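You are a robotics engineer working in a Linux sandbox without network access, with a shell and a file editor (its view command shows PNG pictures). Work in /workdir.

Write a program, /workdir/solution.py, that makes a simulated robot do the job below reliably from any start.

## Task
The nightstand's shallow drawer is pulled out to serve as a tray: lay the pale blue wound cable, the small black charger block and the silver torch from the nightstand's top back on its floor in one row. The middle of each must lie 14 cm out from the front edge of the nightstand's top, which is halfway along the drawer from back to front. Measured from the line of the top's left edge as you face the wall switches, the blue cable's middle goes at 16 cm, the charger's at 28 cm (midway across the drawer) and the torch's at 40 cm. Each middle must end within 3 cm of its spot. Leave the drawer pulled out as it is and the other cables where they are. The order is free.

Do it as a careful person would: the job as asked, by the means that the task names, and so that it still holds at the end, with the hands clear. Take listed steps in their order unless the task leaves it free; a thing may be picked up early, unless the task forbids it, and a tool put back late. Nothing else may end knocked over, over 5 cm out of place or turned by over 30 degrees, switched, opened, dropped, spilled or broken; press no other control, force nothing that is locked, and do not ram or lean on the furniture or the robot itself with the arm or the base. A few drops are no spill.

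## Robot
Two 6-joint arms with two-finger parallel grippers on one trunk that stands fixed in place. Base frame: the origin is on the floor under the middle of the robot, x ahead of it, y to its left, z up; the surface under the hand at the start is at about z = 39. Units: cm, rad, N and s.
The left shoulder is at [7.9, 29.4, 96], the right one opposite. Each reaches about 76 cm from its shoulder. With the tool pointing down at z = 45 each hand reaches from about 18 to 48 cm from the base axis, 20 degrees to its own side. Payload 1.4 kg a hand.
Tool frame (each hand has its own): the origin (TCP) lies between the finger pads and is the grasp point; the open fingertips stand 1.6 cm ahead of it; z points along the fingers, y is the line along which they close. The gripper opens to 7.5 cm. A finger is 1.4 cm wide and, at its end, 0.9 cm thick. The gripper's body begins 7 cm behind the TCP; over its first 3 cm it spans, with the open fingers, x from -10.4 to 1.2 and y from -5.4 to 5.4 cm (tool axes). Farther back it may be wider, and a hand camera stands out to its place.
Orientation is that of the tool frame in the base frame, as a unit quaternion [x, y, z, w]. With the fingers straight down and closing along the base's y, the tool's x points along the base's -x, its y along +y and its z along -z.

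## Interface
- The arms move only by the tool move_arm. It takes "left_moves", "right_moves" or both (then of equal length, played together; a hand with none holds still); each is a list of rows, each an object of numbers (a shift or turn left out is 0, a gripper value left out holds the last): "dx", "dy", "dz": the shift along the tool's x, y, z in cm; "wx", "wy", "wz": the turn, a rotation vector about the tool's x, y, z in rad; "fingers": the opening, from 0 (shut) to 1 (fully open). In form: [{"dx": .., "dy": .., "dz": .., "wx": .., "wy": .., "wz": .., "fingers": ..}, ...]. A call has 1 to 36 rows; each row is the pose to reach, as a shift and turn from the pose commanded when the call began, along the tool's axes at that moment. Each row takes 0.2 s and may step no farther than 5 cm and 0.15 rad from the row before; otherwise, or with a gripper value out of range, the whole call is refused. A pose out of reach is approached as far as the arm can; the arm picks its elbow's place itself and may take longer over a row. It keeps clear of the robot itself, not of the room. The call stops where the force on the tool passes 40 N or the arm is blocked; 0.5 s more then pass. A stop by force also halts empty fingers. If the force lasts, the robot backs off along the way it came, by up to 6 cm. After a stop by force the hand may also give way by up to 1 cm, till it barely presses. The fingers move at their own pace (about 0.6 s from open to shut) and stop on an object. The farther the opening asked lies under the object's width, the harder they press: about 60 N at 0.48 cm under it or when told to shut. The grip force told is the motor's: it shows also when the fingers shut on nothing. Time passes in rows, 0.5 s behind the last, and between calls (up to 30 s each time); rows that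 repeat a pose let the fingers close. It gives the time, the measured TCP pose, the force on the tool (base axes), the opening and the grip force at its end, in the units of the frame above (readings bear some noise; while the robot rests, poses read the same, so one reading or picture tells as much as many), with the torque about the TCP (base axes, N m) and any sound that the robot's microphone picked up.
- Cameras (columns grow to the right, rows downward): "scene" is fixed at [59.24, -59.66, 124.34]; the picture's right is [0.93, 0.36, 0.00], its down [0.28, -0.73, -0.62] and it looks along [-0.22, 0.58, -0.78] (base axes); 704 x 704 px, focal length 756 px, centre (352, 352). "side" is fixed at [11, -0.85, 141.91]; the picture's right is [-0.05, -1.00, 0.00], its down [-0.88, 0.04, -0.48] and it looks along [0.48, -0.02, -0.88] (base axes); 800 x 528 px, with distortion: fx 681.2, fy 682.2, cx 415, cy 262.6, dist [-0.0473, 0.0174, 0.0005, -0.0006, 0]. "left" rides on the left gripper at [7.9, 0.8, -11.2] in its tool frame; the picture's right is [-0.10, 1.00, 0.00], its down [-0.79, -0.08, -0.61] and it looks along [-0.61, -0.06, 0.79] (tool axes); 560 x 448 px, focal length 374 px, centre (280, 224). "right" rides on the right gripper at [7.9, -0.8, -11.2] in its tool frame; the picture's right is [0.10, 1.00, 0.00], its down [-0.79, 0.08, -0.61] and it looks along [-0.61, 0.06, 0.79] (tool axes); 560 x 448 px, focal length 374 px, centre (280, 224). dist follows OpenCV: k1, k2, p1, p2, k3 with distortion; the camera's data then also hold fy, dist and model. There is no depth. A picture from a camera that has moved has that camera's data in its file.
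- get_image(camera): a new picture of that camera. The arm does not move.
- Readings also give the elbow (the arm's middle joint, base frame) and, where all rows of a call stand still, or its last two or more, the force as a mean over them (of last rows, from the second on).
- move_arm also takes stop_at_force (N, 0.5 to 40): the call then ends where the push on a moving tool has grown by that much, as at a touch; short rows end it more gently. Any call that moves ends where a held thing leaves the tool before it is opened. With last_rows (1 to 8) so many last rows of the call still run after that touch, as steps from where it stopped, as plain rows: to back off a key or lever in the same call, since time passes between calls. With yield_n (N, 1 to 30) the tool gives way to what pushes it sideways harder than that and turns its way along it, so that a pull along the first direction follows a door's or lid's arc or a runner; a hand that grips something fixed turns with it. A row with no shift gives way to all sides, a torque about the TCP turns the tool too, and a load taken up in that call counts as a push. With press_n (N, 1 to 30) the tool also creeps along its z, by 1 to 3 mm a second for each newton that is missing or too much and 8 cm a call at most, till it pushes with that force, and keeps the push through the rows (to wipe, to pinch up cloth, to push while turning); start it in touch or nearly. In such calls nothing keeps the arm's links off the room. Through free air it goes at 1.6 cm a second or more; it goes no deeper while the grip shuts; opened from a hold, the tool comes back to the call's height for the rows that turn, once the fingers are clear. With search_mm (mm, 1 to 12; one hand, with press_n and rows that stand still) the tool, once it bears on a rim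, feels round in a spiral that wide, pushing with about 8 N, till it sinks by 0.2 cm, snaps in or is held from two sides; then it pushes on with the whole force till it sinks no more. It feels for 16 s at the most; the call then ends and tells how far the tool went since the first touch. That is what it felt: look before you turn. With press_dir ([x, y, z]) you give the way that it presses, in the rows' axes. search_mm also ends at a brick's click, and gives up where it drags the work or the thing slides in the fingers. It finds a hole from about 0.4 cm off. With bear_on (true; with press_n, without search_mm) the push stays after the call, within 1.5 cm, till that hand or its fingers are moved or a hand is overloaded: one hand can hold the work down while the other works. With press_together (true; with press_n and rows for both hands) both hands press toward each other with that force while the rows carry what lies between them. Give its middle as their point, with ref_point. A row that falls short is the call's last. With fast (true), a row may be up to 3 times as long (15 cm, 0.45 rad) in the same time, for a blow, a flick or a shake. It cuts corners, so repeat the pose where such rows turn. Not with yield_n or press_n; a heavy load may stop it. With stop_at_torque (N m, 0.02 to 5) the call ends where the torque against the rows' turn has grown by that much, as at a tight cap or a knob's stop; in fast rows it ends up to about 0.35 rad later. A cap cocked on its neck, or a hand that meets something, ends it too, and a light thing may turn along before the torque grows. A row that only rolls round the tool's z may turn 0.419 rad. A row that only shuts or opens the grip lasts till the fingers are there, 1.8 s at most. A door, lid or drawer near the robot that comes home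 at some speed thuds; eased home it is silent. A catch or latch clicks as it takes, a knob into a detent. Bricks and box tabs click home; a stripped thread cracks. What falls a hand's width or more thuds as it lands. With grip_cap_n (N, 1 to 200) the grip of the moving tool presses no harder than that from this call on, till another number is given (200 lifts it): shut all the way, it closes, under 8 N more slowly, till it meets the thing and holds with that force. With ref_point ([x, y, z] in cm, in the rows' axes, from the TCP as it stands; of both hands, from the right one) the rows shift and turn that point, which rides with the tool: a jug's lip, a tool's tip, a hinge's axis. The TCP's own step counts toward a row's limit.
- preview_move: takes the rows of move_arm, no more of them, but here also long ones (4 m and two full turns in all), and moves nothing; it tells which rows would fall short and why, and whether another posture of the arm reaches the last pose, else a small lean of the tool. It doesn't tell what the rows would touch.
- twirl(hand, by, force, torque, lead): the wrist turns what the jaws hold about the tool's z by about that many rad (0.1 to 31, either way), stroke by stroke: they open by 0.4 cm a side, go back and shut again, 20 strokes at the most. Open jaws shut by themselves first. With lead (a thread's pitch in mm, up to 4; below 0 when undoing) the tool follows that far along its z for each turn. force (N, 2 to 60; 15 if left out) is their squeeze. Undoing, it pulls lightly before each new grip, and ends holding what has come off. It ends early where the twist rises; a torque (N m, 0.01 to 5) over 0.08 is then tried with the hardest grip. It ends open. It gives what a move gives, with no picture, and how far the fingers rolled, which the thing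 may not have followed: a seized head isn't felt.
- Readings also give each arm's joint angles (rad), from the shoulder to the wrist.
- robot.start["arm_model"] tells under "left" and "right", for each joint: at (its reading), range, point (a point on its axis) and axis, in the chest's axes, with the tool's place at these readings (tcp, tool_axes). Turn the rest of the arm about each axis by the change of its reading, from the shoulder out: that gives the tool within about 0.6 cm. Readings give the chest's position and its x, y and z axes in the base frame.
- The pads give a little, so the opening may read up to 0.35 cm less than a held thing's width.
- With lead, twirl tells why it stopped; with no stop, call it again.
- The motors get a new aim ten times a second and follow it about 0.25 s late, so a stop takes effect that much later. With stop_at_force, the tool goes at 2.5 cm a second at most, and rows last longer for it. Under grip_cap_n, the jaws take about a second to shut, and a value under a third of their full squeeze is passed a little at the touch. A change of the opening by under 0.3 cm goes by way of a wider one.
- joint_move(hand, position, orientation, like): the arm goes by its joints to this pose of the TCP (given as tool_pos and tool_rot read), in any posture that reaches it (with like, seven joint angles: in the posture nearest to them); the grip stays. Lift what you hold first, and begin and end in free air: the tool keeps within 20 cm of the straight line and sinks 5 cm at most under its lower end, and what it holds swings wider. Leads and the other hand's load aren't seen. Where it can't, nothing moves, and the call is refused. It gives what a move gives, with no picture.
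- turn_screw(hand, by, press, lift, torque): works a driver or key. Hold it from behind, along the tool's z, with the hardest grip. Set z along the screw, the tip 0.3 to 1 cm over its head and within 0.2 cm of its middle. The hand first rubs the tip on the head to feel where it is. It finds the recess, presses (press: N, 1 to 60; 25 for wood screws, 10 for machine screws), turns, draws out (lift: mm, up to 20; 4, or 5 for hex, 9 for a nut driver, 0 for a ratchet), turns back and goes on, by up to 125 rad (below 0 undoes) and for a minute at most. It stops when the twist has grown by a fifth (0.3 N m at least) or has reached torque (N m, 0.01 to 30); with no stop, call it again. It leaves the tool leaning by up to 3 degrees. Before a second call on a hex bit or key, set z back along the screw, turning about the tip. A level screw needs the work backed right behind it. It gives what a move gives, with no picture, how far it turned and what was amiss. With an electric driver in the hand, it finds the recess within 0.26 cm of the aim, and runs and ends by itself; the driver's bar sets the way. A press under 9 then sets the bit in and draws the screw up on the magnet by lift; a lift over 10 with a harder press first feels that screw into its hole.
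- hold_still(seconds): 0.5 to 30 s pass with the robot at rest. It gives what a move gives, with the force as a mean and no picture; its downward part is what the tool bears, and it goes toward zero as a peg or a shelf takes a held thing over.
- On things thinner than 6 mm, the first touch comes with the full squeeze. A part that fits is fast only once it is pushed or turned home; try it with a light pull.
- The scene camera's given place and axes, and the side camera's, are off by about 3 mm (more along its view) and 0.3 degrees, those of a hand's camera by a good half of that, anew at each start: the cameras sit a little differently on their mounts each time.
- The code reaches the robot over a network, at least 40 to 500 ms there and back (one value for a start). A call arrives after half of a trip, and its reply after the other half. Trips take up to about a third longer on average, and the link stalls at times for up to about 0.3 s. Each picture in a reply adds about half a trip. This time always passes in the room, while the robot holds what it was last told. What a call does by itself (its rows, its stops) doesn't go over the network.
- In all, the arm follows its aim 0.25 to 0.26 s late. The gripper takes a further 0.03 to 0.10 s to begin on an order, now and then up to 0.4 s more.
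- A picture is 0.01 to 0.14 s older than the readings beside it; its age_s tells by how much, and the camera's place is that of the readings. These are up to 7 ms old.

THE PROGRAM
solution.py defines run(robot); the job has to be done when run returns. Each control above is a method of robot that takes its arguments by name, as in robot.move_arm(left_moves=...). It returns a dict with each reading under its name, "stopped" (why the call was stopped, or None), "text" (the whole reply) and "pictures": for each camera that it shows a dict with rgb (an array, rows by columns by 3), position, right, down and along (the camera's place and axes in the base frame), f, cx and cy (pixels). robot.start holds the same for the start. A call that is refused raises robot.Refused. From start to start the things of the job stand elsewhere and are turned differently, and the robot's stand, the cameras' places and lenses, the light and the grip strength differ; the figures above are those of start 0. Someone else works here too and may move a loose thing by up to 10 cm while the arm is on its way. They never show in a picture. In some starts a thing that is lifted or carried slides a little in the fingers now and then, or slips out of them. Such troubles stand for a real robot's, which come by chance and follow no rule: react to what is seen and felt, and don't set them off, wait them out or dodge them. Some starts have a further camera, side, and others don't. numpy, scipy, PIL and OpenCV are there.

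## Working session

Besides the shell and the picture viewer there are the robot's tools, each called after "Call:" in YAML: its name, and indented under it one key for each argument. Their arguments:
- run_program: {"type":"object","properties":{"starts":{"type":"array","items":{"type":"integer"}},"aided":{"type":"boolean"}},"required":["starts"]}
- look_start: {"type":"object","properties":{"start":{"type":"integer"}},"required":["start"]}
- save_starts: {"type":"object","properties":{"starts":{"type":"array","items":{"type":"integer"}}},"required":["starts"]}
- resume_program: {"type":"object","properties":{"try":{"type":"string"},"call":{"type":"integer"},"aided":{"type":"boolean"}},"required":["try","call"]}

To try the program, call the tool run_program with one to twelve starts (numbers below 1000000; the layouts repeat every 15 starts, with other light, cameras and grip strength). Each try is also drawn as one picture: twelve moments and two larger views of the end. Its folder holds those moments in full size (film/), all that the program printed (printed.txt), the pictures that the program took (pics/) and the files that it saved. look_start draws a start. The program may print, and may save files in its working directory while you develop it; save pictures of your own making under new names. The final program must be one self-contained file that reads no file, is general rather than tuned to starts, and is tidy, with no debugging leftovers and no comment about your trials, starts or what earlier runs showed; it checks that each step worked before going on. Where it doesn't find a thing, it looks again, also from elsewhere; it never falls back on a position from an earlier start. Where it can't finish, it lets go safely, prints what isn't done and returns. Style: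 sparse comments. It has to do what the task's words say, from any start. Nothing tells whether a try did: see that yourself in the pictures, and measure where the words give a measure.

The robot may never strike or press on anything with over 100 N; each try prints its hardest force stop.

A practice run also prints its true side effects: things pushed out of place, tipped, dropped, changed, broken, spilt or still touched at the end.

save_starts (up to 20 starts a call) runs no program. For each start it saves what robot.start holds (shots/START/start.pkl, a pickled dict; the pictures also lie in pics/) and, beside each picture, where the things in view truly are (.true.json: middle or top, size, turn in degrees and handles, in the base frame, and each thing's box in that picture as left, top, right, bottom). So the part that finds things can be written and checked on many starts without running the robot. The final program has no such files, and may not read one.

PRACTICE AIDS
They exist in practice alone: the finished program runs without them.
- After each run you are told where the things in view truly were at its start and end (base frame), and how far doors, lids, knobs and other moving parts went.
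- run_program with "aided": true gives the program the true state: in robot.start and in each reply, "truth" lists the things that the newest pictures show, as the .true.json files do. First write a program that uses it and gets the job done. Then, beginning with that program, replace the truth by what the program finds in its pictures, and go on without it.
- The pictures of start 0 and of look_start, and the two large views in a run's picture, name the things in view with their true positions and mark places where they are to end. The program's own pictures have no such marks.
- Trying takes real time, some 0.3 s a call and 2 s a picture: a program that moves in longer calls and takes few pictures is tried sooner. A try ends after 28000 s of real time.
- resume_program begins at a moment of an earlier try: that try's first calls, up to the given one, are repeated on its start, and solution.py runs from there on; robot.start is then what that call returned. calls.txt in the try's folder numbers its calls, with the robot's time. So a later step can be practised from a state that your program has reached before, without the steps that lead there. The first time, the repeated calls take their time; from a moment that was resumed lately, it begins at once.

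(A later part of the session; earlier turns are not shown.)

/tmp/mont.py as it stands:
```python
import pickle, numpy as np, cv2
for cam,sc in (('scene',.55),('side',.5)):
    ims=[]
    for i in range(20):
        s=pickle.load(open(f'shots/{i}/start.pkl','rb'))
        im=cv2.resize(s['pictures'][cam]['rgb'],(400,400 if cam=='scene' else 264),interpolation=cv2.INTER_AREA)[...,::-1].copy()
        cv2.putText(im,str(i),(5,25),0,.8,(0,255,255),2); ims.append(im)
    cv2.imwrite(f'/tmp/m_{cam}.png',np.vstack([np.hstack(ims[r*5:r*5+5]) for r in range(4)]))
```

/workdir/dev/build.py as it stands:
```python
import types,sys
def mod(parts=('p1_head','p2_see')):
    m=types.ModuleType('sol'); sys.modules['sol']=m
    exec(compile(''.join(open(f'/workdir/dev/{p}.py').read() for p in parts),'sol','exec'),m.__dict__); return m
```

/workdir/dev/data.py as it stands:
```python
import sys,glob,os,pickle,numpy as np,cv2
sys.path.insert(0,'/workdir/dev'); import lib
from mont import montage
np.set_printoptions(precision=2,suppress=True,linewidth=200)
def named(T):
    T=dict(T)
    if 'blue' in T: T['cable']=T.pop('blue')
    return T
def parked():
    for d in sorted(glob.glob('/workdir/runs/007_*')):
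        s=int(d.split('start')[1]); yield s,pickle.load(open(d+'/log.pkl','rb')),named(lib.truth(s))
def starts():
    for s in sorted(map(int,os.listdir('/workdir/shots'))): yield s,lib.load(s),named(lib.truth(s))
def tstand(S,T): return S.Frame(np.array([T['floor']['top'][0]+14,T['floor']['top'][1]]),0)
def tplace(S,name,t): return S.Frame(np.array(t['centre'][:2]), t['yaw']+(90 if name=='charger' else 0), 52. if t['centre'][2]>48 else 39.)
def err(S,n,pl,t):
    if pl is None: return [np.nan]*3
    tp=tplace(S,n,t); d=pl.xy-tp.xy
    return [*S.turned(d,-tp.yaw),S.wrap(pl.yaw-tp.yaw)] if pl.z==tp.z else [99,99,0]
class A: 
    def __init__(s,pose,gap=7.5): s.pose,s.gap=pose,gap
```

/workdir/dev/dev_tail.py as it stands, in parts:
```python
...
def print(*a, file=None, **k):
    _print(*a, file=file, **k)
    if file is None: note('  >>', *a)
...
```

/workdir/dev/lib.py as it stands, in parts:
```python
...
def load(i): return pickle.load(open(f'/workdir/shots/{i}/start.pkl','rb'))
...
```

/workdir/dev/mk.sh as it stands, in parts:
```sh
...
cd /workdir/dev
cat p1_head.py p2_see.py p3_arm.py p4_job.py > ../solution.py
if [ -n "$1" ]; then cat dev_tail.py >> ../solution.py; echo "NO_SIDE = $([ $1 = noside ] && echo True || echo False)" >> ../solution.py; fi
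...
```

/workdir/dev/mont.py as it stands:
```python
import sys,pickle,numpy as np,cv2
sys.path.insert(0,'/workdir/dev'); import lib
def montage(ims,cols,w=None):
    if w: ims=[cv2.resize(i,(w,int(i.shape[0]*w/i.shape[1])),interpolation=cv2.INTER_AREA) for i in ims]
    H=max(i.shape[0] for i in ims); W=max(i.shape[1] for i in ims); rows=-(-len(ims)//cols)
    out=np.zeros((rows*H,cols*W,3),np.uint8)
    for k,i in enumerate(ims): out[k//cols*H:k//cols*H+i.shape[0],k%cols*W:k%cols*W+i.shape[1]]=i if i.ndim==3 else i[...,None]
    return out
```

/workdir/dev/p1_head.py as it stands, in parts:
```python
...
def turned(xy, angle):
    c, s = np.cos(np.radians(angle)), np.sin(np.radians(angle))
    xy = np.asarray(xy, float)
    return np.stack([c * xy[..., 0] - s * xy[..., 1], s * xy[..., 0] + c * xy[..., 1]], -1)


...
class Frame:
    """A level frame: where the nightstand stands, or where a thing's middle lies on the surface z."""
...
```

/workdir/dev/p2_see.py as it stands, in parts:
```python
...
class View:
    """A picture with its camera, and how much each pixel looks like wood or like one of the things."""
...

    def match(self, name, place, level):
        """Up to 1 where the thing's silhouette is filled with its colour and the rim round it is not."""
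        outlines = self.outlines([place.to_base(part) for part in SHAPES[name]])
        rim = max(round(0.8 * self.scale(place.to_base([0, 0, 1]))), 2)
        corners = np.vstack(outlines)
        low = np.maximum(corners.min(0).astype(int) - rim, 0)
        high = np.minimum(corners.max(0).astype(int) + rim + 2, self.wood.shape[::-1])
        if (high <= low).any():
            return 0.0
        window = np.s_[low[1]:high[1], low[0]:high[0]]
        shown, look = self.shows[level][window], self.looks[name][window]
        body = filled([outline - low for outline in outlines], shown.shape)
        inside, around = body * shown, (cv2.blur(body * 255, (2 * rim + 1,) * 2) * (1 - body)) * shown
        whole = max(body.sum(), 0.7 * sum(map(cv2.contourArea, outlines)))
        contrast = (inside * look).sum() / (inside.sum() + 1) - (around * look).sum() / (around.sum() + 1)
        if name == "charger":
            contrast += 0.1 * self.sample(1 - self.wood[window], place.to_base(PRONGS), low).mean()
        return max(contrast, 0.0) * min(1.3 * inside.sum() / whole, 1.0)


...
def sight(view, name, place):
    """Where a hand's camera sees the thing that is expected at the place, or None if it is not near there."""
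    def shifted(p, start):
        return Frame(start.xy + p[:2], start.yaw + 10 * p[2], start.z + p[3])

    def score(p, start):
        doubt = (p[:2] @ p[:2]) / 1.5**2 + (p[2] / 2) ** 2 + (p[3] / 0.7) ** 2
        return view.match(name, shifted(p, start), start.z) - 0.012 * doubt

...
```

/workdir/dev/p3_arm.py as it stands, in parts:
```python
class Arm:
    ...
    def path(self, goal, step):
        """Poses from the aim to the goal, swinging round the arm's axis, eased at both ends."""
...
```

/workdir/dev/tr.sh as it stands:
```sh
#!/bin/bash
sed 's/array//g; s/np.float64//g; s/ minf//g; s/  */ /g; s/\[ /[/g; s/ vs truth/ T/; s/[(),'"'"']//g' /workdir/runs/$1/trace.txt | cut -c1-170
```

Call:
run_program:
  starts: [21,24,25,26,27,44]
  aided: true

```text
start 21: the program ran to its end; ended at 311 s after 181 calls; force stops 0; side effects: none; picture: runs/015_start21/film.png
truly, at the start (base frame, cm): charger middle [56.7, 2.0, 53.1], turned -90.0 degrees; nightstand drawer top [38.0, -5.0, 39.0], turned -90.0 degrees; torch middle [67.4, -30.6, 54.2], turned 0.0 degrees; wound cable middle [58.7, 12.4, 52.9], turned 166.0 degrees; wound cable middle [60.4, -12.1, 53.4], turned -139.0 degrees; handset middle [36.4, -62.7, 60.6], turned -90.0 degrees; wound cable middle [46.8, -22.9, 40.1], turned -90.0 degrees; small plug middle [61.8, -4.7, 52.3], turned 123.0 degrees; wide plug middle [73.3, -18.2, 52.4], turned -171.0 degrees; telephone line middle [66.9, -52.9, 54.4]; one key middle [39.5, -68.4, 58.5], slid to -0.0 (shut 0.0, open 0.2)
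truly, at the end (base frame, cm): charger middle [38.3, -4.3, 40.1], turned -142.0 degrees; nightstand drawer top [38.1, -5.0, 39.0], turned -90.0 degrees; torch middle [37.5, -18.6, 41.2], turned 30.0 degrees; wound cable middle [37.8, 7.1, 39.9], turned -127.0 degrees; handset cord middle [12.2, -68.3, 55.9]; star key middle [32.3, -68.4, 58.5], slid to -0.0 (shut 0.0, open 0.2); zero key middle [32.3, -70.6, 58.5], slid to -0.0 (shut 0.0, open 0.2); hash key middle [32.3, -72.8, 58.5], slid to -0.0 (shut 0.0, open 0.2); handset middle [36.4, -62.7, 60.6], turned -90.0 degrees; seven key middle [34.7, -68.4, 58.5], slid to -0.0 (shut 0.0, open 0.2); eight key middle [34.7, -70.6, 58.5], slid to -0.0 (shut 0.0, open 0.2); nine key middle [34.7, -72.8, 58.5], slid to -0.0 (shut 0.0, open 0.2)
truly, parts that move: one key slides from 0 (shut) to 2 (open) mm: -0 at the start, -0 to -0 on the way, -0 at the end; star key slides from 0 (shut) to 2 (open) mm: -0 at the start, -0 to -0 on the way, -0 at the end; zero key slides from 0 (shut) to 2 (open) mm: -0 at the start, -0 to -0 on the way, -0 at the end; hash key slides from 0 (shut) to 2 (open) mm: -0 at the start, -0 to -0 on the way, -0 at the end; seven key slides from 0 (shut) to 2 (open) mm: -0 at the start, -0 to -0 on the way, -0 at the end; eight key slides from 0 (shut) to 2 (open) mm: -0 at the start, -0 to -0 on the way, -0 at the end; nine key slides from 0 (shut) to 2 (open) mm: -0 at the start, -0 to -0 on the way, -0 at the end; night light switch turns from -4 (shut) to 4 (open) degrees: -4.5 at the start, -4.5 to -4.5 on the way, -4.5 at the end
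Done: the torch lies 1.4 cm from its spot.
Done: the cable lies 0.2 cm from its spot.
Done: the charger lies 1.0 cm from its spot.

start 24: the program ran to its end; ended at 316 s after 213 calls; force stops 0; side effects: none; picture: runs/015_start24/film.png
truly, at the start (base frame, cm): charger middle [56.7, 12.0, 53.1], turned -90.0 degrees; nightstand drawer top [38.0, 5.1, 39.0], turned -90.0 degrees; torch middle [62.3, -11.5, 54.2], turned 0.0 degrees; wound cable middle [58.7, 20.9, 52.9], turned 130.0 degrees; small plug middle [61.8, 5.4, 52.3], turned 123.0 degrees; wound cable middle [60.4, -2.1, 53.4], turned -139.0 degrees; nightstand drawer middle [40.0, 5.1, 41.9], slid to 30.0 (shut 0.0, open 30.0)
truly, at the end (base frame, cm): charger middle [38.1, 5.0, 40.1], turned -142.0 degrees; nightstand drawer top [38.0, 5.1, 39.0], turned -90.0 degrees; torch middle [38.2, -6.8, 41.2], turned 35.0 degrees; wound cable middle [38.0, 16.8, 39.9], turned -127.0 degrees; handset cord middle [12.2, -58.3, 55.9]; zero key middle [32.3, -60.6, 58.5], slid to -0.0 (shut 0.0, open 0.2); star key middle [32.3, -58.4, 58.5], slid to -0.0 (shut 0.0, open 0.2); eight key middle [34.7, -60.6, 58.5], slid to -0.0 (shut 0.0, open 0.2); seven key middle [34.7, -58.4, 58.5], slid to -0.0 (shut 0.0, open 0.2)
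truly, parts that move: nightstand drawer slides from 0 (shut) to 300 (open) mm: 300 at the start, 299.8 to 300 on the way, 299.8 at the end; four key slides from 0 (shut) to 2 (open) mm: -0 at the start, -0 to -0 on the way, -0 at the end; one key slides from 0 (shut) to 2 (open) mm: -0 at the start, -0 to -0 on the way, -0 at the end; seven key slides from 0 (shut) to 2 (open) mm: -0 at the start, -0 to -0 on the way, -0 at the end; star key slides from 0 (shut) to 2 (open) mm: -0 at the start, -0 to -0 on the way, -0 at the end; five key slides from 0 (shut) to 2 (open) mm: -0 at the start, -0 to -0 on the way, -0 at the end; two key slides from 0 (shut) to 2 (open) mm: -0 at the start, -0 to -0 on the way, -0 at the end; eight key slides from 0 (shut) to 2 (open) mm: -0 at the start, -0 to -0 on the way, -0 at the end
Done: the torch lies 0.6 cm from its spot.
Done: the cable lies 0.4 cm from its spot.
Done: the charger lies 0.2 cm from its spot.

start 25: the program ran to its end; ended at 261 s after 176 calls; force stops 0; side effects: none; picture: runs/015_start25/film.png
truly, at the start (base frame, cm): charger middle [56.7, 7.0, 53.1], turned -90.0 degrees; nightstand drawer top [38.0, 0.0, 39.0], turned -90.0 degrees; torch middle [69.7, -26.1, 54.2], turned 0.0 degrees; wound cable middle [57.4, 19.6, 52.9], turned -10.0 degrees; wound cable middle [60.4, -7.1, 53.4], turned -139.0 degrees; small plug middle [61.8, 0.3, 52.3], turned 123.0 degrees; nightstand drawer middle [40.0, 0.0, 41.9], slid to 30.0 (shut 0.0, open 30.0); wound cable middle [46.8, -17.9, 40.1], turned -90.0 degrees; wide plug middle [73.3, -13.2, 52.4], turned -171.0 degrees
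truly, at the end (base frame, cm): charger middle [38.3, 0.2, 40.1], turned -141.0 degrees; nightstand drawer top [38.3, 0.0, 39.0], turned -90.0 degrees; torch middle [39.5, -11.5, 41.2], turned 29.0 degrees; wound cable middle [38.9, 11.5, 39.9], turned 48.0 degrees; handset cord middle [12.2, -63.3, 55.9]; star key middle [32.3, -63.4, 58.5], slid to -0.0 (shut 0.0, open 0.2); zero key middle [32.3, -65.6, 58.5], slid to -0.0 (shut 0.0, open 0.2); hash key middle [32.3, -67.8, 58.5], slid to -0.0 (shut 0.0, open 0.2); seven key middle [34.7, -63.4, 58.5], slid to -0.0 (shut 0.0, open 0.2); eight key middle [34.7, -65.6, 58.5], slid to -0.0 (shut 0.0, open 0.2); handset middle [36.4, -57.7, 60.6], turned -90.0 degrees; nine key middle [34.7, -67.8, 58.5], slid to -0.0 (shut 0.0, open 0.2); four key middle [37.1, -63.4, 58.5], slid to -0.0 (shut 0.0, open 0.2); five key middle [37.1, -65.6, 58.5], slid to -0.0 (shut 0.0, open 0.2); six key middle [37.1, -67.8, 58.5], slid to -0.0 (shut 0.0, open 0.2)
truly, parts that move: nightstand drawer slides from 0 (shut) to 300 (open) mm: 300 at the start, 296.7 to 300 on the way, 296.9 at the end; four key slides from 0 (shut) to 2 (open) mm: -0 at the start, -0 to -0 on the way, -0 at the end; one key slides from 0 (shut) to 2 (open) mm: -0 at the start, -0 to -0 on the way, -0 at the end; seven key slides from 0 (shut) to 2 (open) mm: -0 at the start, -0 to -0 on the way, -0 at the end; star key slides from 0 (shut) to 2 (open) mm: -0 at the start, -0 to -0 on the way, -0 at the end; five key slides from 0 (shut) to 2 (open) mm: -0 at the start, -0 to -0 on the way, -0 at the end; two key slides from 0 (shut) to 2 (open) mm: -0 at the start, -0 to -0 on the way, -0 at the end; eight key slides from 0 (shut) to 2 (open) mm: -0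 at the start, -0 to -0 on the way, -0 at the end
Done: the torch lies 1.5 cm from its spot.
Done: the cable lies 0.8 cm from its spot.
Done: the charger lies 0.4 cm from its spot.

start 26: the program ran to its end; ended at 273 s after 181 calls; force stops 0; side effects: none; picture: runs/015_start26/film.png
truly, at the start (base frame, cm): charger middle [51.7, 2.0, 53.1], turned -90.0 degrees; nightstand drawer top [33.0, -5.0, 39.0], turned -90.0 degrees; torch middle [61.7, -29.4, 54.2], turned 0.0 degrees; wound cable middle [53.2, 10.8, 52.9], turned -121.0 degrees; wound cable middle [55.4, -12.1, 53.4], turned -139.0 degrees; small plug middle [56.8, -4.6, 52.3], turned 123.0 degrees; wide plug middle [68.3, -18.2, 52.4], turned -171.0 degrees; telephone line middle [61.9, -52.9, 54.4]; handset middle [31.4, -62.7, 60.6], turned -90.0 degrees; wound cable middle [41.8, -22.9, 40.1], turned -90.0 degrees; nightstand drawer middle [35.0, -5.0, 41.9], slid to 30.0 (shut 0.0, open 30.0)
truly, at the end (base frame, cm): charger middle [33.6, -4.9, 40.1], turned -142.0 degrees; nightstand drawer top [33.0, -5.0, 39.0], turned -90.0 degrees; torch middle [32.5, -16.0, 41.2], turned 29.0 degrees; wound cable middle [33.3, 6.6, 39.9], turned -129.0 degrees; handset cord middle [7.2, -68.3, 55.9]; star key middle [27.3, -68.4, 58.5], slid to -0.0 (shut 0.0, open 0.2); handset middle [31.4, -62.7, 60.6], turned -90.0 degrees; zero key middle [27.3, -70.6, 58.5], slid to -0.0 (shut 0.0, open 0.2); hash key middle [27.3, -72.8, 58.5], slid to -0.0 (shut 0.0, open 0.2); seven key middle [29.7, -68.4, 58.5], slid to -0.0 (shut 0.0, open 0.2); eight key middle [29.7, -70.6, 58.5], slid to -0.0 (shut 0.0, open 0.2); nine key middle [29.7, -72.8, 58.5], slid to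 -0.0 (shut 0.0, open 0.2); four key middle [32.1, -68.4, 58.5], slid to -0.0 (shut 0.0, open 0.2); telephone middle [31.5, -67.5, 57.1], turned -90.0 degrees; five key middle [32.1, -70.6, 58.5], slid to -0.0 (shut 0.0, open 0.2); six key middle [32.1, -72.8, 58.5], slid to -0.0 (shut 0.0, open 0.2)
truly, parts that move: nightstand drawer slides from 0 (shut) to 300 (open) mm: 300 at the start, 300 to 300 on the way, 300 at the end; zero key slides from 0 (shut) to 2 (open) mm: -0 at the start, -0 to -0 on the way, -0 at the end; hash key slides from 0 (shut) to 2 (open) mm: -0 at the start, -0 to -0 on the way, -0 at the end; seven key slides from 0 (shut) to 2 (open) mm: -0 at the start, -0 to -0 on the way, -0 at the end; eight key slides from 0 (shut) to 2 (open) mm: -0 at the start, -0 to -0 on the way, -0 at the end; nine key slides from 0 (shut) to 2 (open) mm: -0 at the start, -0 to -0 on the way, -0 at the end; four key slides from 0 (shut) to 2 (open) mm: -0 at the start, -0 to -0 on the way, -0 at the end; five key slides from 0 (shut) to 2 (open) mm: -0 at the start, -0 to -0 on the way, -0 at the end
The torch does not lie as the survey showed.
The torch lies 3.1 cm from where the survey showed it.
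Done: the torch lies 1.3 cm from its spot.
Done: the cable lies 0.6 cm from its spot.
Done: the charger lies 0.6 cm from its spot.

start 27: the program ran to its end; ended at 361 s after 244 calls; force stops 0; side effects: none; picture: runs/015_start27/film.png
truly, at the start (base frame, cm): charger middle [56.7, 12.0, 53.1], turned -90.0 degrees; nightstand drawer top [38.0, 5.1, 39.0], turned -90.0 degrees; torch middle [67.6, -17.1, 54.2], turned 0.0 degrees; wound cable middle [58.6, 22.3, 52.9], turned 85.0 degrees; wound cable middle [60.4, -2.1, 53.4], turned -139.0 degrees; small plug middle [61.8, 5.4, 52.3], turned 123.0 degrees; wound cable middle [46.8, -12.9, 40.1], turned -90.0 degrees; nightstand drawer middle [40.0, 5.1, 41.9], slid to 30.0 (shut 0.0, open 30.0)
truly, at the end (base frame, cm): charger middle [38.1, 6.0, 40.1], turned -137.0 degrees; nightstand drawer top [38.0, 5.1, 39.0], turned -90.0 degrees; torch middle [38.8, -5.3, 41.2], turned 36.0 degrees; wound cable middle [38.1, 18.2, 39.9], turned 69.0 degrees; handset cord middle [12.2, -58.3, 55.9]; hash key middle [32.3, -62.8, 58.5], slid to -0.0 (shut 0.0, open 0.2); zero key middle [32.3, -60.6, 58.5], slid to -0.0 (shut 0.0, open 0.2); star key middle [32.3, -58.4, 58.5], slid to -0.0 (shut 0.0, open 0.2); nine key middle [34.7, -62.8, 58.5], slid to -0.0 (shut 0.0, open 0.2); eight key middle [34.7, -60.6, 58.5], slid to -0.0 (shut 0.0, open 0.2); seven key middle [34.7, -58.4, 58.5], slid to -0.0 (shut 0.0, open 0.2)
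truly, parts that move: nightstand drawer slides from 0 (shut) to 300 (open) mm: 300 at the start, 300 to 300 on the way, 300 at the end; four key slides from 0 (shut) to 2 (open) mm: -0 at the start, -0 to -0 on the way, -0 at the end; one key slides from 0 (shut) to 2 (open) mm: -0 at the start, -0 to -0 on the way, -0 at the end; seven key slides from 0 (shut) to 2 (open) mm: -0 at the start, -0 to -0 on the way, -0 at the end; star key slides from 0 (shut) to 2 (open) mm: -0 at the start, -0 to -0 on the way, -0 at the end; five key slides from 0 (shut) to 2 (open) mm: -0 at the start, -0 to -0 on the way, -0 at the end; two key slides from 0 (shut) to 2 (open) mm: -0 at the start, -0 to -0 on the way, -0 at the end; eight key slides from 0 (shut) to 2 (open) mm: -0 at the start, -0 to -0 on the way, -0 at the end
The torch lies 6.2 cm from where the survey showed it.
The left arm was stopped: stopped in row 5 (left hand): the held thing left the tool; the commanded pose is now the measured one
The fingers missed the cable.
Done: the torch lies 1.5 cm from its spot.
Done: the cable lies 1.1 cm from its spot.
Done: the charger lies 0.9 cm from its spot.

start 44: the program ran to its end; ended at 842 s after 408 calls; force stops 0; side effects: none; picture: runs/015_start44/film.png
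truly, at the start (base frame, cm): charger middle [61.7, 7.0, 53.1], turned -90.0 degrees; nightstand drawer top [43.0, 0.0, 39.0], turned -90.0 degrees; torch middle [67.7, -22.6, 54.2], turned 0.0 degrees; wound cable middle [60.5, 15.8, 52.9], turned -83.0 degrees; wound cable middle [65.4, -7.1, 53.4], turned -139.0 degrees; small plug middle [66.8, 0.3, 52.3], turned 123.0 degrees; wound cable middle [51.8, -17.9, 40.1], turned -90.0 degrees; nightstand drawer middle [45.0, 0.0, 41.9], slid to 30.0 (shut 0.0, open 30.0); handset middle [41.4, -57.7, 60.6], turned -90.0 degrees
truly, at the end (base frame, cm): charger middle [61.7, 7.0, 53.1], turned -90.0 degrees; nightstand drawer top [43.0, 0.0, 39.0], turned -90.0 degrees; torch middle [40.6, -9.0, 41.2], turned -71.0 degrees; wound cable middle [60.5, 15.8, 52.9], turned -83.0 degrees; handset cord middle [17.2, -63.3, 55.9]; star key middle [37.3, -63.4, 58.5], slid to -0.0 (shut 0.0, open 0.2)
truly, parts that move: nightstand drawer slides from 0 (shut) to 300 (open) mm: 300 at the start, 299.9 to 300 on the way, 299.9 at the end; star key slides from 0 (shut) to 2 (open) mm: -0 at the start, -0 to -0 on the way, -0 at the end; seven key slides from 0 (shut) to 2 (open) mm: -0 at the start, -0 to -0 on the way, -0 at the end; four key slides from 0 (shut) to 2 (open) mm: -0 at the start, -0 to -0 on the way, -0 at the end; one key slides from 0 (shut) to 2 (open) mm: -0 at the start, -0 to -0 on the way, -0 at the end; zero key slides from 0 (shut) to 2 (open) mm: -0 at the start, -0 to -0 on the way, -0 at the end; eight key slides from 0 (shut) to 2 (open) mm: -0 at the start, -0 to -0 on the way, -0 at the end; five key slides from 0 (shut) to 2 (open) mm: -0 at the start, -0 to -0 on the way, -0 at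 the end
The torch lies 3.2 cm from where the survey showed it.
The right arm was stopped: stopped in row 19 (right hand): the held thing left the tool; the commanded pose is now the measured one
The torch lies 3.3 cm from where the survey showed it.
The torch lies 6.0 cm from where the survey showed it.
The right arm was stopped: stopped in row 11 (right hand): the held thing left the tool; the commanded pose is now the measured one
The torch lies 4.5 cm from where the survey showed it.
The torch does not lie as the survey showed.
The torch does not lie as the survey showed.
The torch does not lie as the survey showed.
The torch does not lie as the survey showed.
The torch does not lie as the survey showed.
The torch does not lie as the survey showed.
The torch does not lie as the survey showed.
Not done: the torch lies 3.8 cm from its spot.
Not done: the cable still lies on the top.
Not done: the charger still lies on the top.
```

```bash
cd /workdir/dev; ./tr.sh 015_start44 | cut -c1-130
```

```text
#2 survey torch [67.8 -22.9]1 e0.3/1 cable [60.6 15.2]-87 e0.6/-4 charg [61.9 6.8]2 e0.3/2
 plan torch r [64.9 -22.9 54.3 0.8 40.  7. ] 6.6 [41.3 -6.7 41.3 50.8] 14
 #3 sight [1.  0.2] 3 0.7 T [1.  -0.1] 4
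 #4 sight [-0. -0.] 0 0.8 T [1.  -0.1] 4
 touch 0.17 [0.1 -0. 0.3 -0.1 1. -0.2]
 gap 2.85 [0.1 -0.1 0.4 -0.2 -0.1 -0. ]
 touch 0.23 [0.3 0.2 0.3 -0.2 -1. -0.2]
 gap 6.67 [-0.6 -0.6 -0.6 -0.2 -1. 0.1]
#6 survey torch [43.9 -5.5]52 m7.0 e0.3/1 cable [60.5 15.3]-85 e0.5/-2 charg [61.7 6.8]2 e0.2/2
 plan torch r [42.3 -7.6 41.  52.5 20.  0. ] 6.6 [41.1 -10.3 41.  -57.5] 15
 #7 sight [1.1 0.9] 1 0.4 T [1.  0.6] 3
 #8 sight [1.9 0.2] 0 -0.2 T [2.9 0.7] 3
 >> The torch lies 3.2 cm from where the survey showed it.
#10 survey torch [43.9 -5.5]54 m7.0 e0.2/3 cable [60.5 15.2]-86 e0.6/-3 charg [61.8 6.8]2 e0.2/2
 plan torch r [42.4 -7.5 41.  53.8 20.  0. ] 6.6 [41.  -10.4 41.  -56.2] 15
 #11 sight [1.7 0.5] 3 0.1 T [1.6 0.3] 5
 #12 sight [1.1 0.4] -2 -0.2 T [2.7 0.7] 3
 touch -0.01 [0.1 0.2 0.1 0.1 1.1 -0.2]
 gap 2.89 [0.3 0. 0.2 -0. 0.3 -0.2]
 touch 0.38 [-0. 0. 0.4 -0. -0.5 -0. ]
 gap 6.61 [-0.8 -0.1 -0.6 0.2 -0.5 -0.9]
#14 survey torch [43.1 -8.9]-60 m3.6 e0.2/1 cable [60.5 15.3]-86 e0.5/-3 charg [61.7 6.8]2 e0.2/2
 plan torch r [41.8 -6.6 41.4 -59.8 8.  7. ] 6.6 [40.9 -13.8 41.4 30.2] 7
 #15 sight [0.6 -0. ] 2 -0.7 T [0.8 0. ] 3
 #16 sight [0.7 -0.1] 0 -0.9 T [1.5 -0. ] 3
 touch -0.33 [0.3 0.1 -0.2 0. -0.1 1.1]
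 gap 2.88 [0.2 0.4 0.7 0.4 -0.2 0.1]
 >> The right arm was stopped: stopped in row 19 right hand: the held thing left the tool; the commanded pose is now the measured 
 gap 6.59 [-0.3 -0.2 -0.8 0.1 -0.1 -0.8]
#18 survey torch [41.7 -8.6]-63 m4.1 e0.2/1 cable [60.5 15.3]-88 e0.5/-5 charg [61.9 6.8]1 e0.2/1
 plan torch r [40.6 -6.5 41.4 117.1 12.  -7. ] 6.6 [44.6 -12.1 41.4 27.1] 10
 #19 sight [3.2 -0.9] 4 -0.9 T [3.  -0.7] 5
 >> The torch lies 3.3 cm from where the survey showed it.
#21 survey torch [41.6 -8.7]-63 m4.0 e0.3/1 cable [60.4 15.3]-85 e0.5/-2 charg [61.8 6.8]2 e0.2/2
 plan torch r [40.6 -6.6 41.4 116.7 12.  -7. ] 6.6 [44.6 -12.1 41.4 26.7] 10
 #22 sight [3.3 -1. ] 5 -1.0 T [3.  -0.8] 6
 #23 sight [2.7 0.2] 2 -0.9 T [5.7 -0.7] 8
 >> The torch lies 6.0 cm from where the survey showed it.
#29 surveyT torch [41.8 -8.8]-64 m4.0 e0.4/0 cable [60.7 15.3]-87 e0.5/-4 charg [61.8 6.7]2 e0.3/2
 plan torch r [39.8 -4.7 41.3 -63.5 0.  7. ] 6.6 [38.4 -14.5 41.3 26.5] 11
 plan cable l [60.6 16.9 54.3 -50.7 28.  4. ] 7.5 [41.4 10.5 41.3 49.3] 18
 plan charger l [60.3 6.7 53.9 1.6 44.  0. ] 6.0 [43.4 1.7 40.9 -78.4] 13
 #30 sight [-0.3 0.2] 4 -0.4 T [0.  0.1] 4
 #31 sight [0.2 -0. ] -1 -0.7 T [0.2 0. ] 3
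 touch -0.34 [0.2 0. -0.2 -0.2 -0.2 0.4]
 gap 2.92 [0.3 0.2 0.5 -0.2 -0.2 0.1]
 >> The right arm was stopped: stopped in row 11 right hand: the held thing left the tool; the commanded pose is now the measured 
 gap 6.6 [-0.9 -0.7 -1. -0.1 0.1 -1.4]
#33 survey torch [40.8 -9.2]-72 m4.1 e0.2/-1 cable [60.5 15.3]-86 e0.5/-3 charg [61.8 6.8]2 e0.2/2
 plan torch r [40.  -6.8 41.  108.2 20.  0. ] 6.6 [45.3 -11.3 41.  28.2] 6
 #34 sight [4.5 -0.4] 7 -0.8 T [4.3 -0.5] 6
 >> The torch lies 4.5 cm from where the survey showed it.
#36 survey torch [40.7 -9.3]-71 m4.0 e0.3/0 cable [60.6 15.3]-86 e0.5/-3 charg [61.7 6.9]2 e0.1/2
 plan torch r [39.9 -7.  41.  109.3 20.  0. ] 6.6 [45.5 -11.7 41.  19.3] 5
 #37 sight [4.5 -0.6] 3 -0.7 T [4.2 -0.6] 3
 #38 sight None T None
 >> The torch does not lie as the survey showed.
#44 surveyT torch [40.8 -9.5]-71 m3.8 e0.6/-0 cable [60.5 15.4]-86 e0.4/-3 charg [61.8 6.8]1 e0.2/1
 plan torch r [40.  -7.2 41.  108.5 20.  0. ] 6.6 [45.3 -11.3 41.  28.5] 6
 plan cable l [60.4 17.  54.3 -49.7 28.  4. ] 7.5 [41.4 10.5 41.3 50.3] 18
 plan charger l [60.3 6.7 53.9 1.  44.  0. ] 6.0 [42.9 1.5 40.9 -59. ] 12
 #45 sight [4.5 -0.3] 6 -0.7 T [4.  -0.4] 6
 #46 sight None T None
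 >> The torch does not lie as the survey showed.
#52 surveyT torch [40.8 -9.3]-72 m3.9 e0.4/-1 cable [60.7 15.3]-86 e0.5/-3 charg [61.9 6.8]1 e0.3/1
 plan torch r [40.  -7.  41.  108.2 20.  0. ] 6.6 [45.3 -11.3 41.  28.2] 6
 plan cable l [60.6 16.9 54.3 -50.4 28.  4. ] 7.5 [41.4 10.5 41.3 49.6] 18
 plan charger l [60.4 6.8 53.9 0.9 44.  0. ] 6.0 [42.5 1.6 40.9 -69.1] 11
 #53 sight [4.5 -0.2] 6 -0.6 T [4.1 -0.3] 5
 #54 sight None T None
 >> The torch does not lie as the survey showed.
#60 surveyT torch [40.8 -9.4]-71 m3.9 e0.4/-0 cable [60.5 15.3]-84 e0.5/-1 charg [61.8 6.8]3 e0.2/3
 plan torch r [40.  -7.1 41.  108.6 20.  0. ] 6.6 [45.3 -11.3 41.  28.6] 6
 plan cable l [60.5 16.7 54.3 -57.4 28.  4. ] 7.5 [42.2 11.5 41.3 42.6] 18
 plan charger l [60.3 6.7 53.9 3.  44.  0. ] 6.0 [42.9 1.5 40.9 -57. ] 12
 #61 sight [4.2 -0.3] 4 -0.4 T [3.8 -0.3] 4
 #62 sight None T None
 >> The torch does not lie as the survey showed.
#68 surveyT torch [40.8 -9.5]-70 m3.8 e0.5/1 cable [60.6 15.3]-86 e0.5/-3 charg [61.8 6.8]2 e0.3/2
 plan torch r [40.  -7.2 41.  109.8 20.  0. ] 6.6 [45.5 -11.6 41.  19.8] 5
 plan cable l [60.5 16.9 54.3 -50.3 28.  4. ] 7.5 [41.4 10.5 41.3 49.7] 18
 plan charger l [60.3 6.7 53.9 2.1 44.  0. ] 6.0 [42.9 1.5 40.9 -57.9] 12
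 #69 sight [4.5 -0.3] 1 -0.5 T [4.  -0.4] 2
 #70 sight None T None
 >> The torch does not lie as the survey showed.
#76 surveyT torch [40.9 -9.5]-70 m3.8 e0.5/1 cable [60.5 15.4]-86 e0.4/-3 charg [61.8 6.8]2 e0.2/2
 plan torch r [40.  -7.2 41.  110.1 20.  0. ] 6.6 [45.5 -11.6 41.  20.1] 5
 plan cable l [60.4 17.  54.3 -49.9 28.  4. ] 7.5 [41.4 10.5 41.3 50.1] 18
 plan charger l [60.2 6.7 53.9 1.9 44.  0. ] 6.0 [42.9 1.5 40.9 -58.1] 12
 #77 sight [4.6 -0.4] 3 -0.8 T [4.  -0.6] 5
 #78 sight None T None
 >> The torch does not lie as the survey showed.
#84 surveyT torch [40.9 -9.5]-71 m3.8 e0.5/-0 cable [60.6 15.4]-87 e0.5/-4 charg [61.8 6.8]2 e0.2/2
 plan torch r [40.1 -7.1 41.  108.5 20.  0. ] 6.6 [45.3 -11.3 41.  28.5] 6
 plan cable l [60.5 16.9 54.3 -50.5 28.  4. ] 7.5 [41.4 10.5 41.3 49.5] 18
 plan charger l [60.3 6.7 53.9 2.5 44.  0. ] 6.0 [42.9 1.5 40.9 -57.5] 12
 #85 sight [4.5 -0.2] 4 -0.8 T [4.  -0.3] 4
 #86 sight None T None
 >> The torch does not lie as the survey showed.
#92 surveyT torch [40.9 -9.5]-71 m3.8 e0.6/-0 cable [60.6 15.3]-87 e0.5/-4 charg [61.8 6.8]2 e0.3/2
 >> Not done: the torch lies 3.8 cm from its spot.
 >> Not done: the cable still lies on the top.
 >> Not done: the charger still lies on the top.
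```

View /workdir/runs/015_start44/film.png

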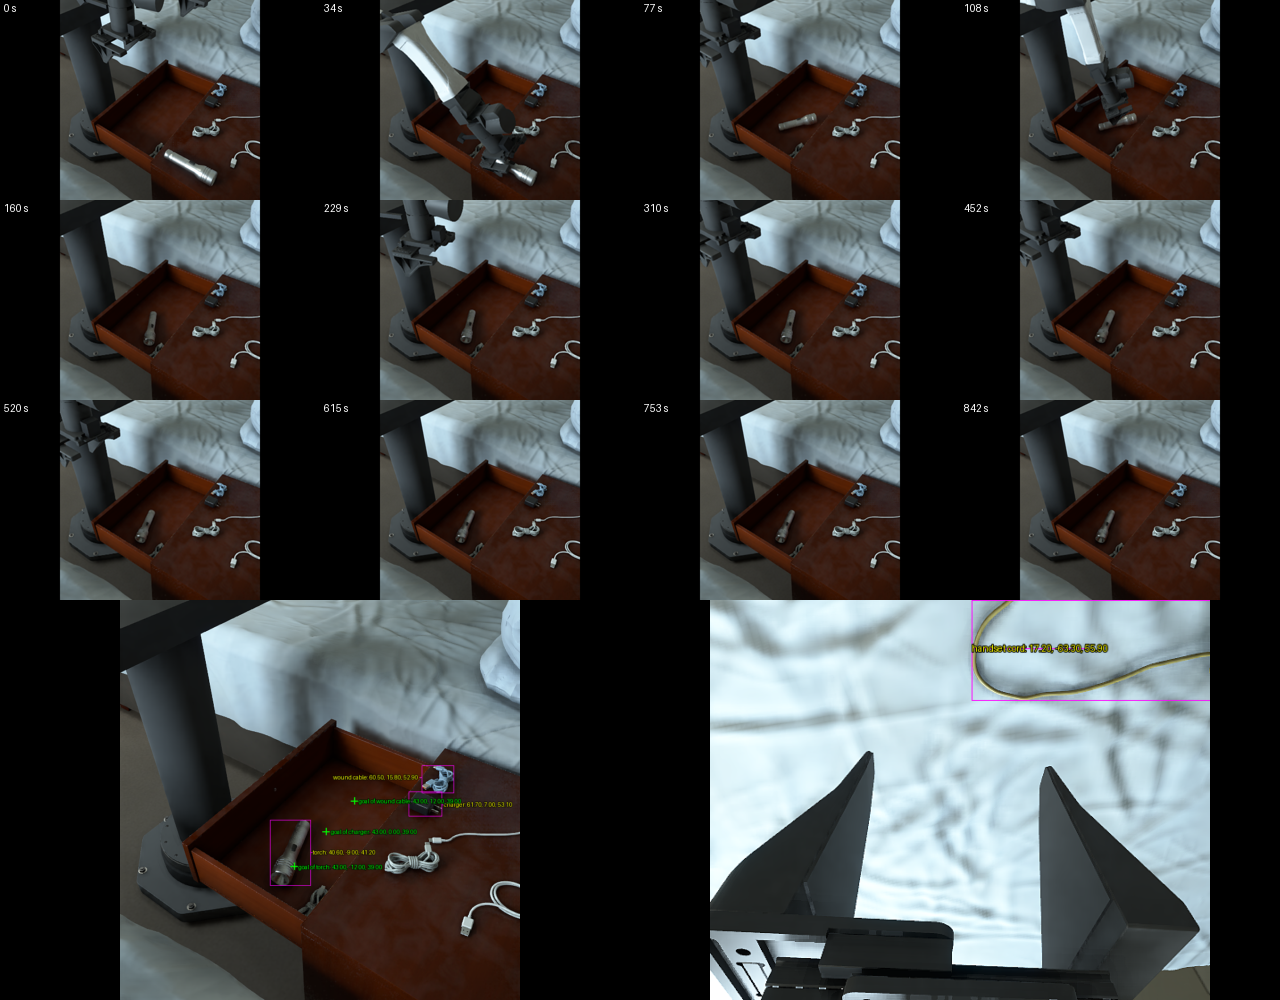

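```bash
cd /workdir/dev; cat show.py; python show.py 015_start44 7 8 22 23 37 38
```

```text
from data import *
import build; S=build.mod()
run=sys.argv[1]; L=pickle.load(open(f'/workdir/runs/{run}/log.pkl','rb')); ims=[]
for k in map(int,sys.argv[2:]):
    e=L[k-1]; im=lib.gam(e['pic']['rgb'],.7).copy(); v=S.View(e['pic'])
    if e.get('seen'):
        pl=S.Frame(*e['seen']); cs,_=cv2.findContours(v.silhouette([pl.to_base(p) for p in S.SHAPES[e['name']]]),cv2.RETR_LIST,cv2.CHAIN_APPROX_NONE); cv2.drawContours(im,cs,-1,(0,255,0),1)
    cv2.putText(im,str(k),(5,20),0,.7,(255,255,0),2); ims.append(im)
lib.save('/tmp/a.png',montage(ims,min(len(ims),3),560))
```

View /tmp/a.png

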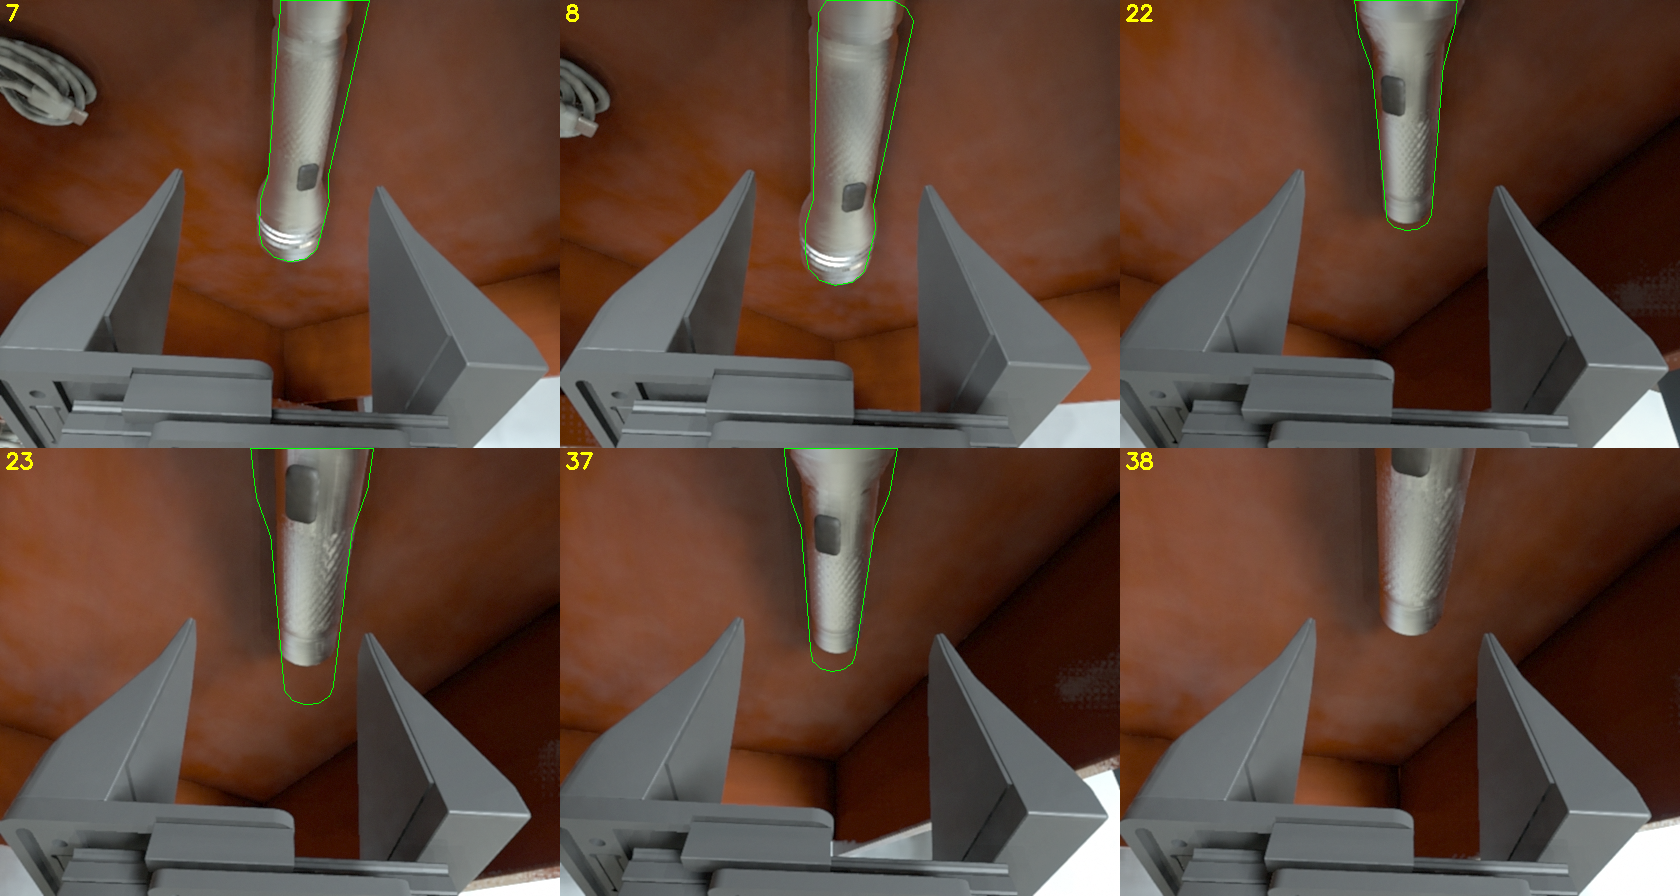

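```bash
cd /workdir/runs; ls 015_start44 015_start44/film; grep -n -i -B4 -A1 "stop" 015_start44/calls.txt | head -40; sed -n 108,150p 015_start44/calls.txt | tr '\n' ';'; cd ../dev; ./tr.sh 015_start27 | cut -c1-130 | tail -32
```

```text
015_start44:
calls.txt
film
film.png
log.pkl
pics
printed.txt
solution.py
trace.txt

015_start44/film:
00_0s.png
01_34s.png
02_77s.png
03_108s.png
04_160s.png
05_229s.png
06_310s.png
07_452s.png
08_520s.png
09_615s.png
10_753s.png
11_842s.png
108 180.8 s move_arm;109 181.8 s move_arm;110 182.8 s move_arm;111 183.8 s move_arm;112 184.8 s move_arm;113 185.7 s move_arm;114 186.7 s move_arm;115 187.7 s move_arm;116 190.3 s move_arm;117 194.6 s move_arm;118 196.8 s move_arm;119 197.8 s move_arm;120 198.8 s move_arm;121 202.6 s move_arm;122 204.5 s joint_move;123 204.6 s get_image;124 204.8 s get_image;125 211.7 s joint_move;126 216.7 s move_arm;127 218.8 s move_arm;128 221.0 s move_arm;129 221.1 s get_image;130 222.3 s move_arm;131 224.3 s move_arm;132 229.3 s move_arm;133 231.6 s move_arm;134 233.5 s joint_move;135 233.6 s get_image;136 233.8 s get_image;137 240.8 s joint_move;138 245.8 s move_arm;139 248.0 s move_arm;140 250.2 s move_arm;141 250.3 s get_image;142 252.3 s move_arm;143 253.7 s move_arm;144 253.8 s get_image;145 255.0 s move_arm;146 257.2 s move_arm;147 262.1 s move_arm;148 264.3 s move_arm;149 266.2 s joint_move;150 266.3 s get_image; touch -0.26 [0.5 0.3 -0.3 0.1 0. 0.2]
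 gap 6.64 [-0.6 -0.4 -0.6 -0. -0.8 0. ]
#18 survey torch [38.7 -5.9]36 m1.5 e0.6/0 cable [58.7 22. ]82 e0.3/-3 charg [56.8 11.8]-1 e0.3/-1
 plan cable l [57.9 22.  53.9 55.1 40.  0. ] 7.5 [37.7 16.9 40.9 55.1] 9
 plan charger l [55.7 11.8 54.  -1.2 24.  0. ] 6.8 [37.4 5.7 41.  -51.2] 2
 #19 sight [0.5 -0.3] -2 0.0 T [0.6 -0.6] -3
 #20 sight [0.1 -0.1] 0 -0.1 T [0.7 -0.7] -3
 touch 0.24 [0.3 -0.1 0.3 -0.1 0.6 -0.3]
 gap 3.51 [0.3 0.2 0.4 -0.3 0.1 0.2]
 touch 0.46 [0. -0.2 0.6 0.2 0.3 0.5]
 gap 6.83 [-0.5 0.5 -0.5 0.4 -0.8 -0.1]
#22 survey torch [39. -5.9]37 m1.6 e0.6/1 cable [58.6 21.9]81 e0.4/-4 charg [38. 5.7]-51 m1.0 e0.3/-4
 plan cable l [57.9 22.  54.  54.3 36.  0. ] 7.5 [37.7 16.9 41.  54.3] 9
 #23 sight [0.2 0.2] -5 0.1 T [-0.1 -0.1] -9
 #24 sight [-0.1 0.1] -1 0.1 T [-0.2 -0. ] -10
 touch 0.3 [0.4 -0.1 0.4 0.9 0.1 -1.6]
 >> The left arm was stopped: stopped in row 5 left hand: the held thing left the tool; the commanded pose is now the measured one
 gap 1.25 [0. 0. 0. 0. 0. 0.]
 >> The fingers missed the cable.
 gap 7.5 [-1.1 0.2 -1.4 -1.4 -0.8 2. ]
#26 survey torch [39. -5.8]38 m1.6 e0.6/2 cable [60.4 21.5]41 e0.3/-3 charg [38.1 5.6]-54 m0.8 e0.4/-7
 plan cable l [59.7 21.6 54.  31.6 32.  0. ] 7.5 [37.5 16.7 41.  51.6] 5
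 #27 sight [0.1 0. ] -3 0.2 T [-0.  -0.3] -6
 #28 sight [-0.2 -0. ] 2 0.2 T [-0.2 -0.3] -5
 touch 0.28 [-0.3 0. 0.3 -0. -0.1 -0.1]
 gap 2.51 [0.1 0. 0.2 -0. -0.1 -0.1]
 touch 2.0 [-0.3 0.2 2.1 0.5 -0. -1.3]
 gap 7.5 [-0.6 0.2 -0.4 -0.5 -0.2 0.6]
#30 survey torch [38.9 -6. ]38 m1.5 e0.7/2 cable [38.2 17.9]68 m1.1 e0.3/-1 charg [38. 5.6]-50 m0.9 e0.4/-3
 >> Done: the torch lies 1.5 cm from its spot.
 >> Done: the cable lies 1.1 cm from its spot.
 >> Done: the charger lies 0.9 cm from its spot.
```

```bash
cd /workdir/dev; python - <<'EOF'
def sub(f, a, b):
    s=open(f).read(); assert s.count(a)==1, (f, a, s.count(a)); open(f,'w').write(s.replace(a,b))
f='p2_see.py'
sub(f,'''    def match(self, name, place, level):
        """Up to 1 where the thing's silhouette is filled with its colour and the rim round it is not."""''','''    def match(self, name, place, level, close_up=False):
        """Up to 1 where the thing's silhouette is filled with its colour and the rim round it is not."""''')
sub(f,"whole = max(body.sum(), 0.7 * sum(map(cv2.contourArea, outlines)))","whole = max(body.sum(), 1 if close_up else 0.7 * sum(map(cv2.contourArea, outlines)))")
sub(f,"view.match(name, shifted(p, start), start.z) - 0.012","view.match(name, shifted(p, start), start.z, close_up=True) - 0.012")
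EOF
cat > t_sight.py <<'EOF'
from data import *
import build,glob,os; S=build.mod()
class A: pass
names=sys.argv[1].split(','); ims=[]
for run in sorted(glob.glob('/workdir/runs/01[15]_*')+glob.glob('/workdir/runs/01[6-9]_*')+glob.glob('/workdir/runs/0[2-9]*')):
    if not os.path.exists(run+'/log.pkl'): continue
    L=pickle.load(open(run+'/log.pkl','rb')); prev=None; out=[]
    for k,e in enumerate(L):
        if e.get('name') not in names or not e['truth']: prev=None; continue
        a=A(); a.pose=e['poses'][e['cam']]; a.gap=e['gaps'][e['cam']]; v=S.View(e['pic'],a)
        exp=S.Frame(*e['expect']); 
        if prev: exp=S.Frame(prev.xy,prev.yaw,exp.z)
        r=S.sight(v,e['name'],exp); t=e['truth'][e['name']]; txy=np.array(t['centre'][:2])
        f=lambda xy: '%.1f,%.1f'%tuple(S.turned(xy-txy,-a.pose[3]))
        out.append(('' if prev else '| ')+f"#{k+1} {f(e['seen'][0]) if e['seen'] else None}>{f(r.xy) if r else None}")
        prev=r
    print(os.path.basename(run),' '.join(out))
EOF
time python t_sight.py torch
```

```text
011_start0 | #3 10.7,0.4>10.7,0.4 | #6 0.0,0.1>0.0,0.1 #7 0.1,0.0>0.1,0.0
011_start1 | #3 0.1,-0.1>0.1,-0.1 #4 0.6,-0.0>0.5,-0.0 | #7 0.3,-0.0>0.3,-0.0 #8 0.6,-0.2>0.6,-0.2
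011_start2 | #3 1.5,0.4>0.8,0.3 #4 1.5,0.3>1.0,0.3 | #7 1.4,0.4>1.4,0.4 #8 1.2,0.4>1.2,0.4 | #11 1.2,1.3>1.2,1.3 #12 1.1,1.4>1.1,1.4
011_start29 | #3 1.1,-0.1>0.4,-0.1 #4 1.0,-0.0>0.4,-0.0 | #7 1.2,0.3>1.2,0.3 #8 1.4,0.5>1.4,0.5 | #11 1.4,0.3>1.4,0.3 #12 1.7,0.5>1.7,0.5 | #19 1.2,0.3>1.2,0.3 #20 1.3,0.5>1.3,0.5 | #27 1.1,0.3>1.1,0.3 #28 1.4,0.5>1.4,0.5 | #35 1.1,0.3>1.1,0.3 #36 1.4,0.5>1.4,0.5
011_start4 | #3 1.7,1.0>0.3,0.9 #4 2.8,0.7>0.7,0.7 | #7 1.5,0.9>0.3,0.9 #8 1.9,0.7>0.8,0.7 | #11 4.1,0.9>3.7,0.8 #12 3.9,0.9>3.6,0.9 | #15 1.1,1.0>1.1,1.0 #16 1.2,0.9>1.2,0.9
011_start5 | #3 0.1,0.2>-0.5,0.2 #4 0.2,0.1>0.3,0.1 | #7 None>None | #16 1.5,3.0>1.5,3.0 | #23 1.7,3.2>1.7,3.2 #24 2.8,3.5>1.8,3.3 | #27 -0.0,0.1>-0.0,0.1 #28 0.4,-0.0>0.4,-0.0
015_start21 | #3 1.4,-0.3>0.4,-0.3 #4 1.5,-0.2>0.9,-0.2 | #7 0.4,-0.5>0.4,-0.5 #8 0.6,-0.3>0.6,-0.3
015_start24 | #3 -0.3,0.1>-0.9,0.1 #4 -0.4,0.3>-0.5,0.2 | #7 -0.0,-0.1>-0.0,-0.1 #8 0.5,0.0>0.5,0.0 | #15 -0.0,-0.1>-0.0,-0.1 #16 0.3,-0.2>0.3,-0.2
015_start25 | #3 1.5,0.2>1.1,0.1 #4 1.4,0.3>-0.2,0.1 | #7 1.7,0.3>1.7,0.3 #8 2.4,0.7>2.4,0.7
015_start26 | #3 None>None | #6 0.9,0.3>-2.6,0.4 #7 1.4,0.1>-1.3,0.3 | #10 1.6,1.6>1.6,1.6 #11 1.7,2.2>1.7,2.2 | #14 1.7,1.7>1.7,1.7 #15 1.9,2.1>1.9,2.1
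015_start27 | #3 -4.0,-0.1>-4.0,-0.1 #4 0.4,-0.4>0.4,-0.4 | #7 1.2,0.2>-0.3,0.3 #8 0.8,0.3>-1.6,0.3 | #11 1.3,0.1>-0.5,0.2 #12 1.6,0.2>-0.1,0.2 | #15 0.1,0.1>0.1,0.1 #16 0.4,0.2>0.4,0.2
015_start44 | #3 1.0,-0.1>0.4,-0.1 #4 1.0,-0.1>0.3,-0.2 | #7 1.0,0.6>1.0,0.6 #8 2.9,0.7>2.9,0.7 | #11 1.6,0.3>1.6,0.3 #12 2.7,0.7>2.7,0.7 | #15 0.8,0.0>0.8,0.0 #16 1.5,-0.0>1.5,-0.0 | #19 3.0,-0.7>-0.3,-1.2 | #22 3.0,-0.8>-0.4,-1.2 #23 5.7,-0.7>1.4,-1.0 | #30 0.0,0.1>0.0,0.1 #31 0.2,0.0>0.2,0.0 | #34 4.3,-0.5>0.9,-0.7 | #37 4.2,-0.6>1.0,-0.7 #38 None>1.6,-0.9 | #45 4.0,-0.4>1.1,-0.7 #46 None>1.9,-0.9 | #53 4.1,-0.3>1.1,-0.7 #54 None>1.7,-1.3 | #61 3.8,-0.3>0.9,-0.7 #62 None>1.8,-0.9 | #69 4.0,-0.4>1.0,-0.7 #70 None>1.9,-1.1 | #77 4.0,-0.6>1.0,-0.7 #78 None>1.9,-1.1 | #85 4.0,-0.3>1.1,-0.7 #86 None>1.8,-0.8
real	0m18.576s
user	0m14.966s
sys	0m3.759s
```

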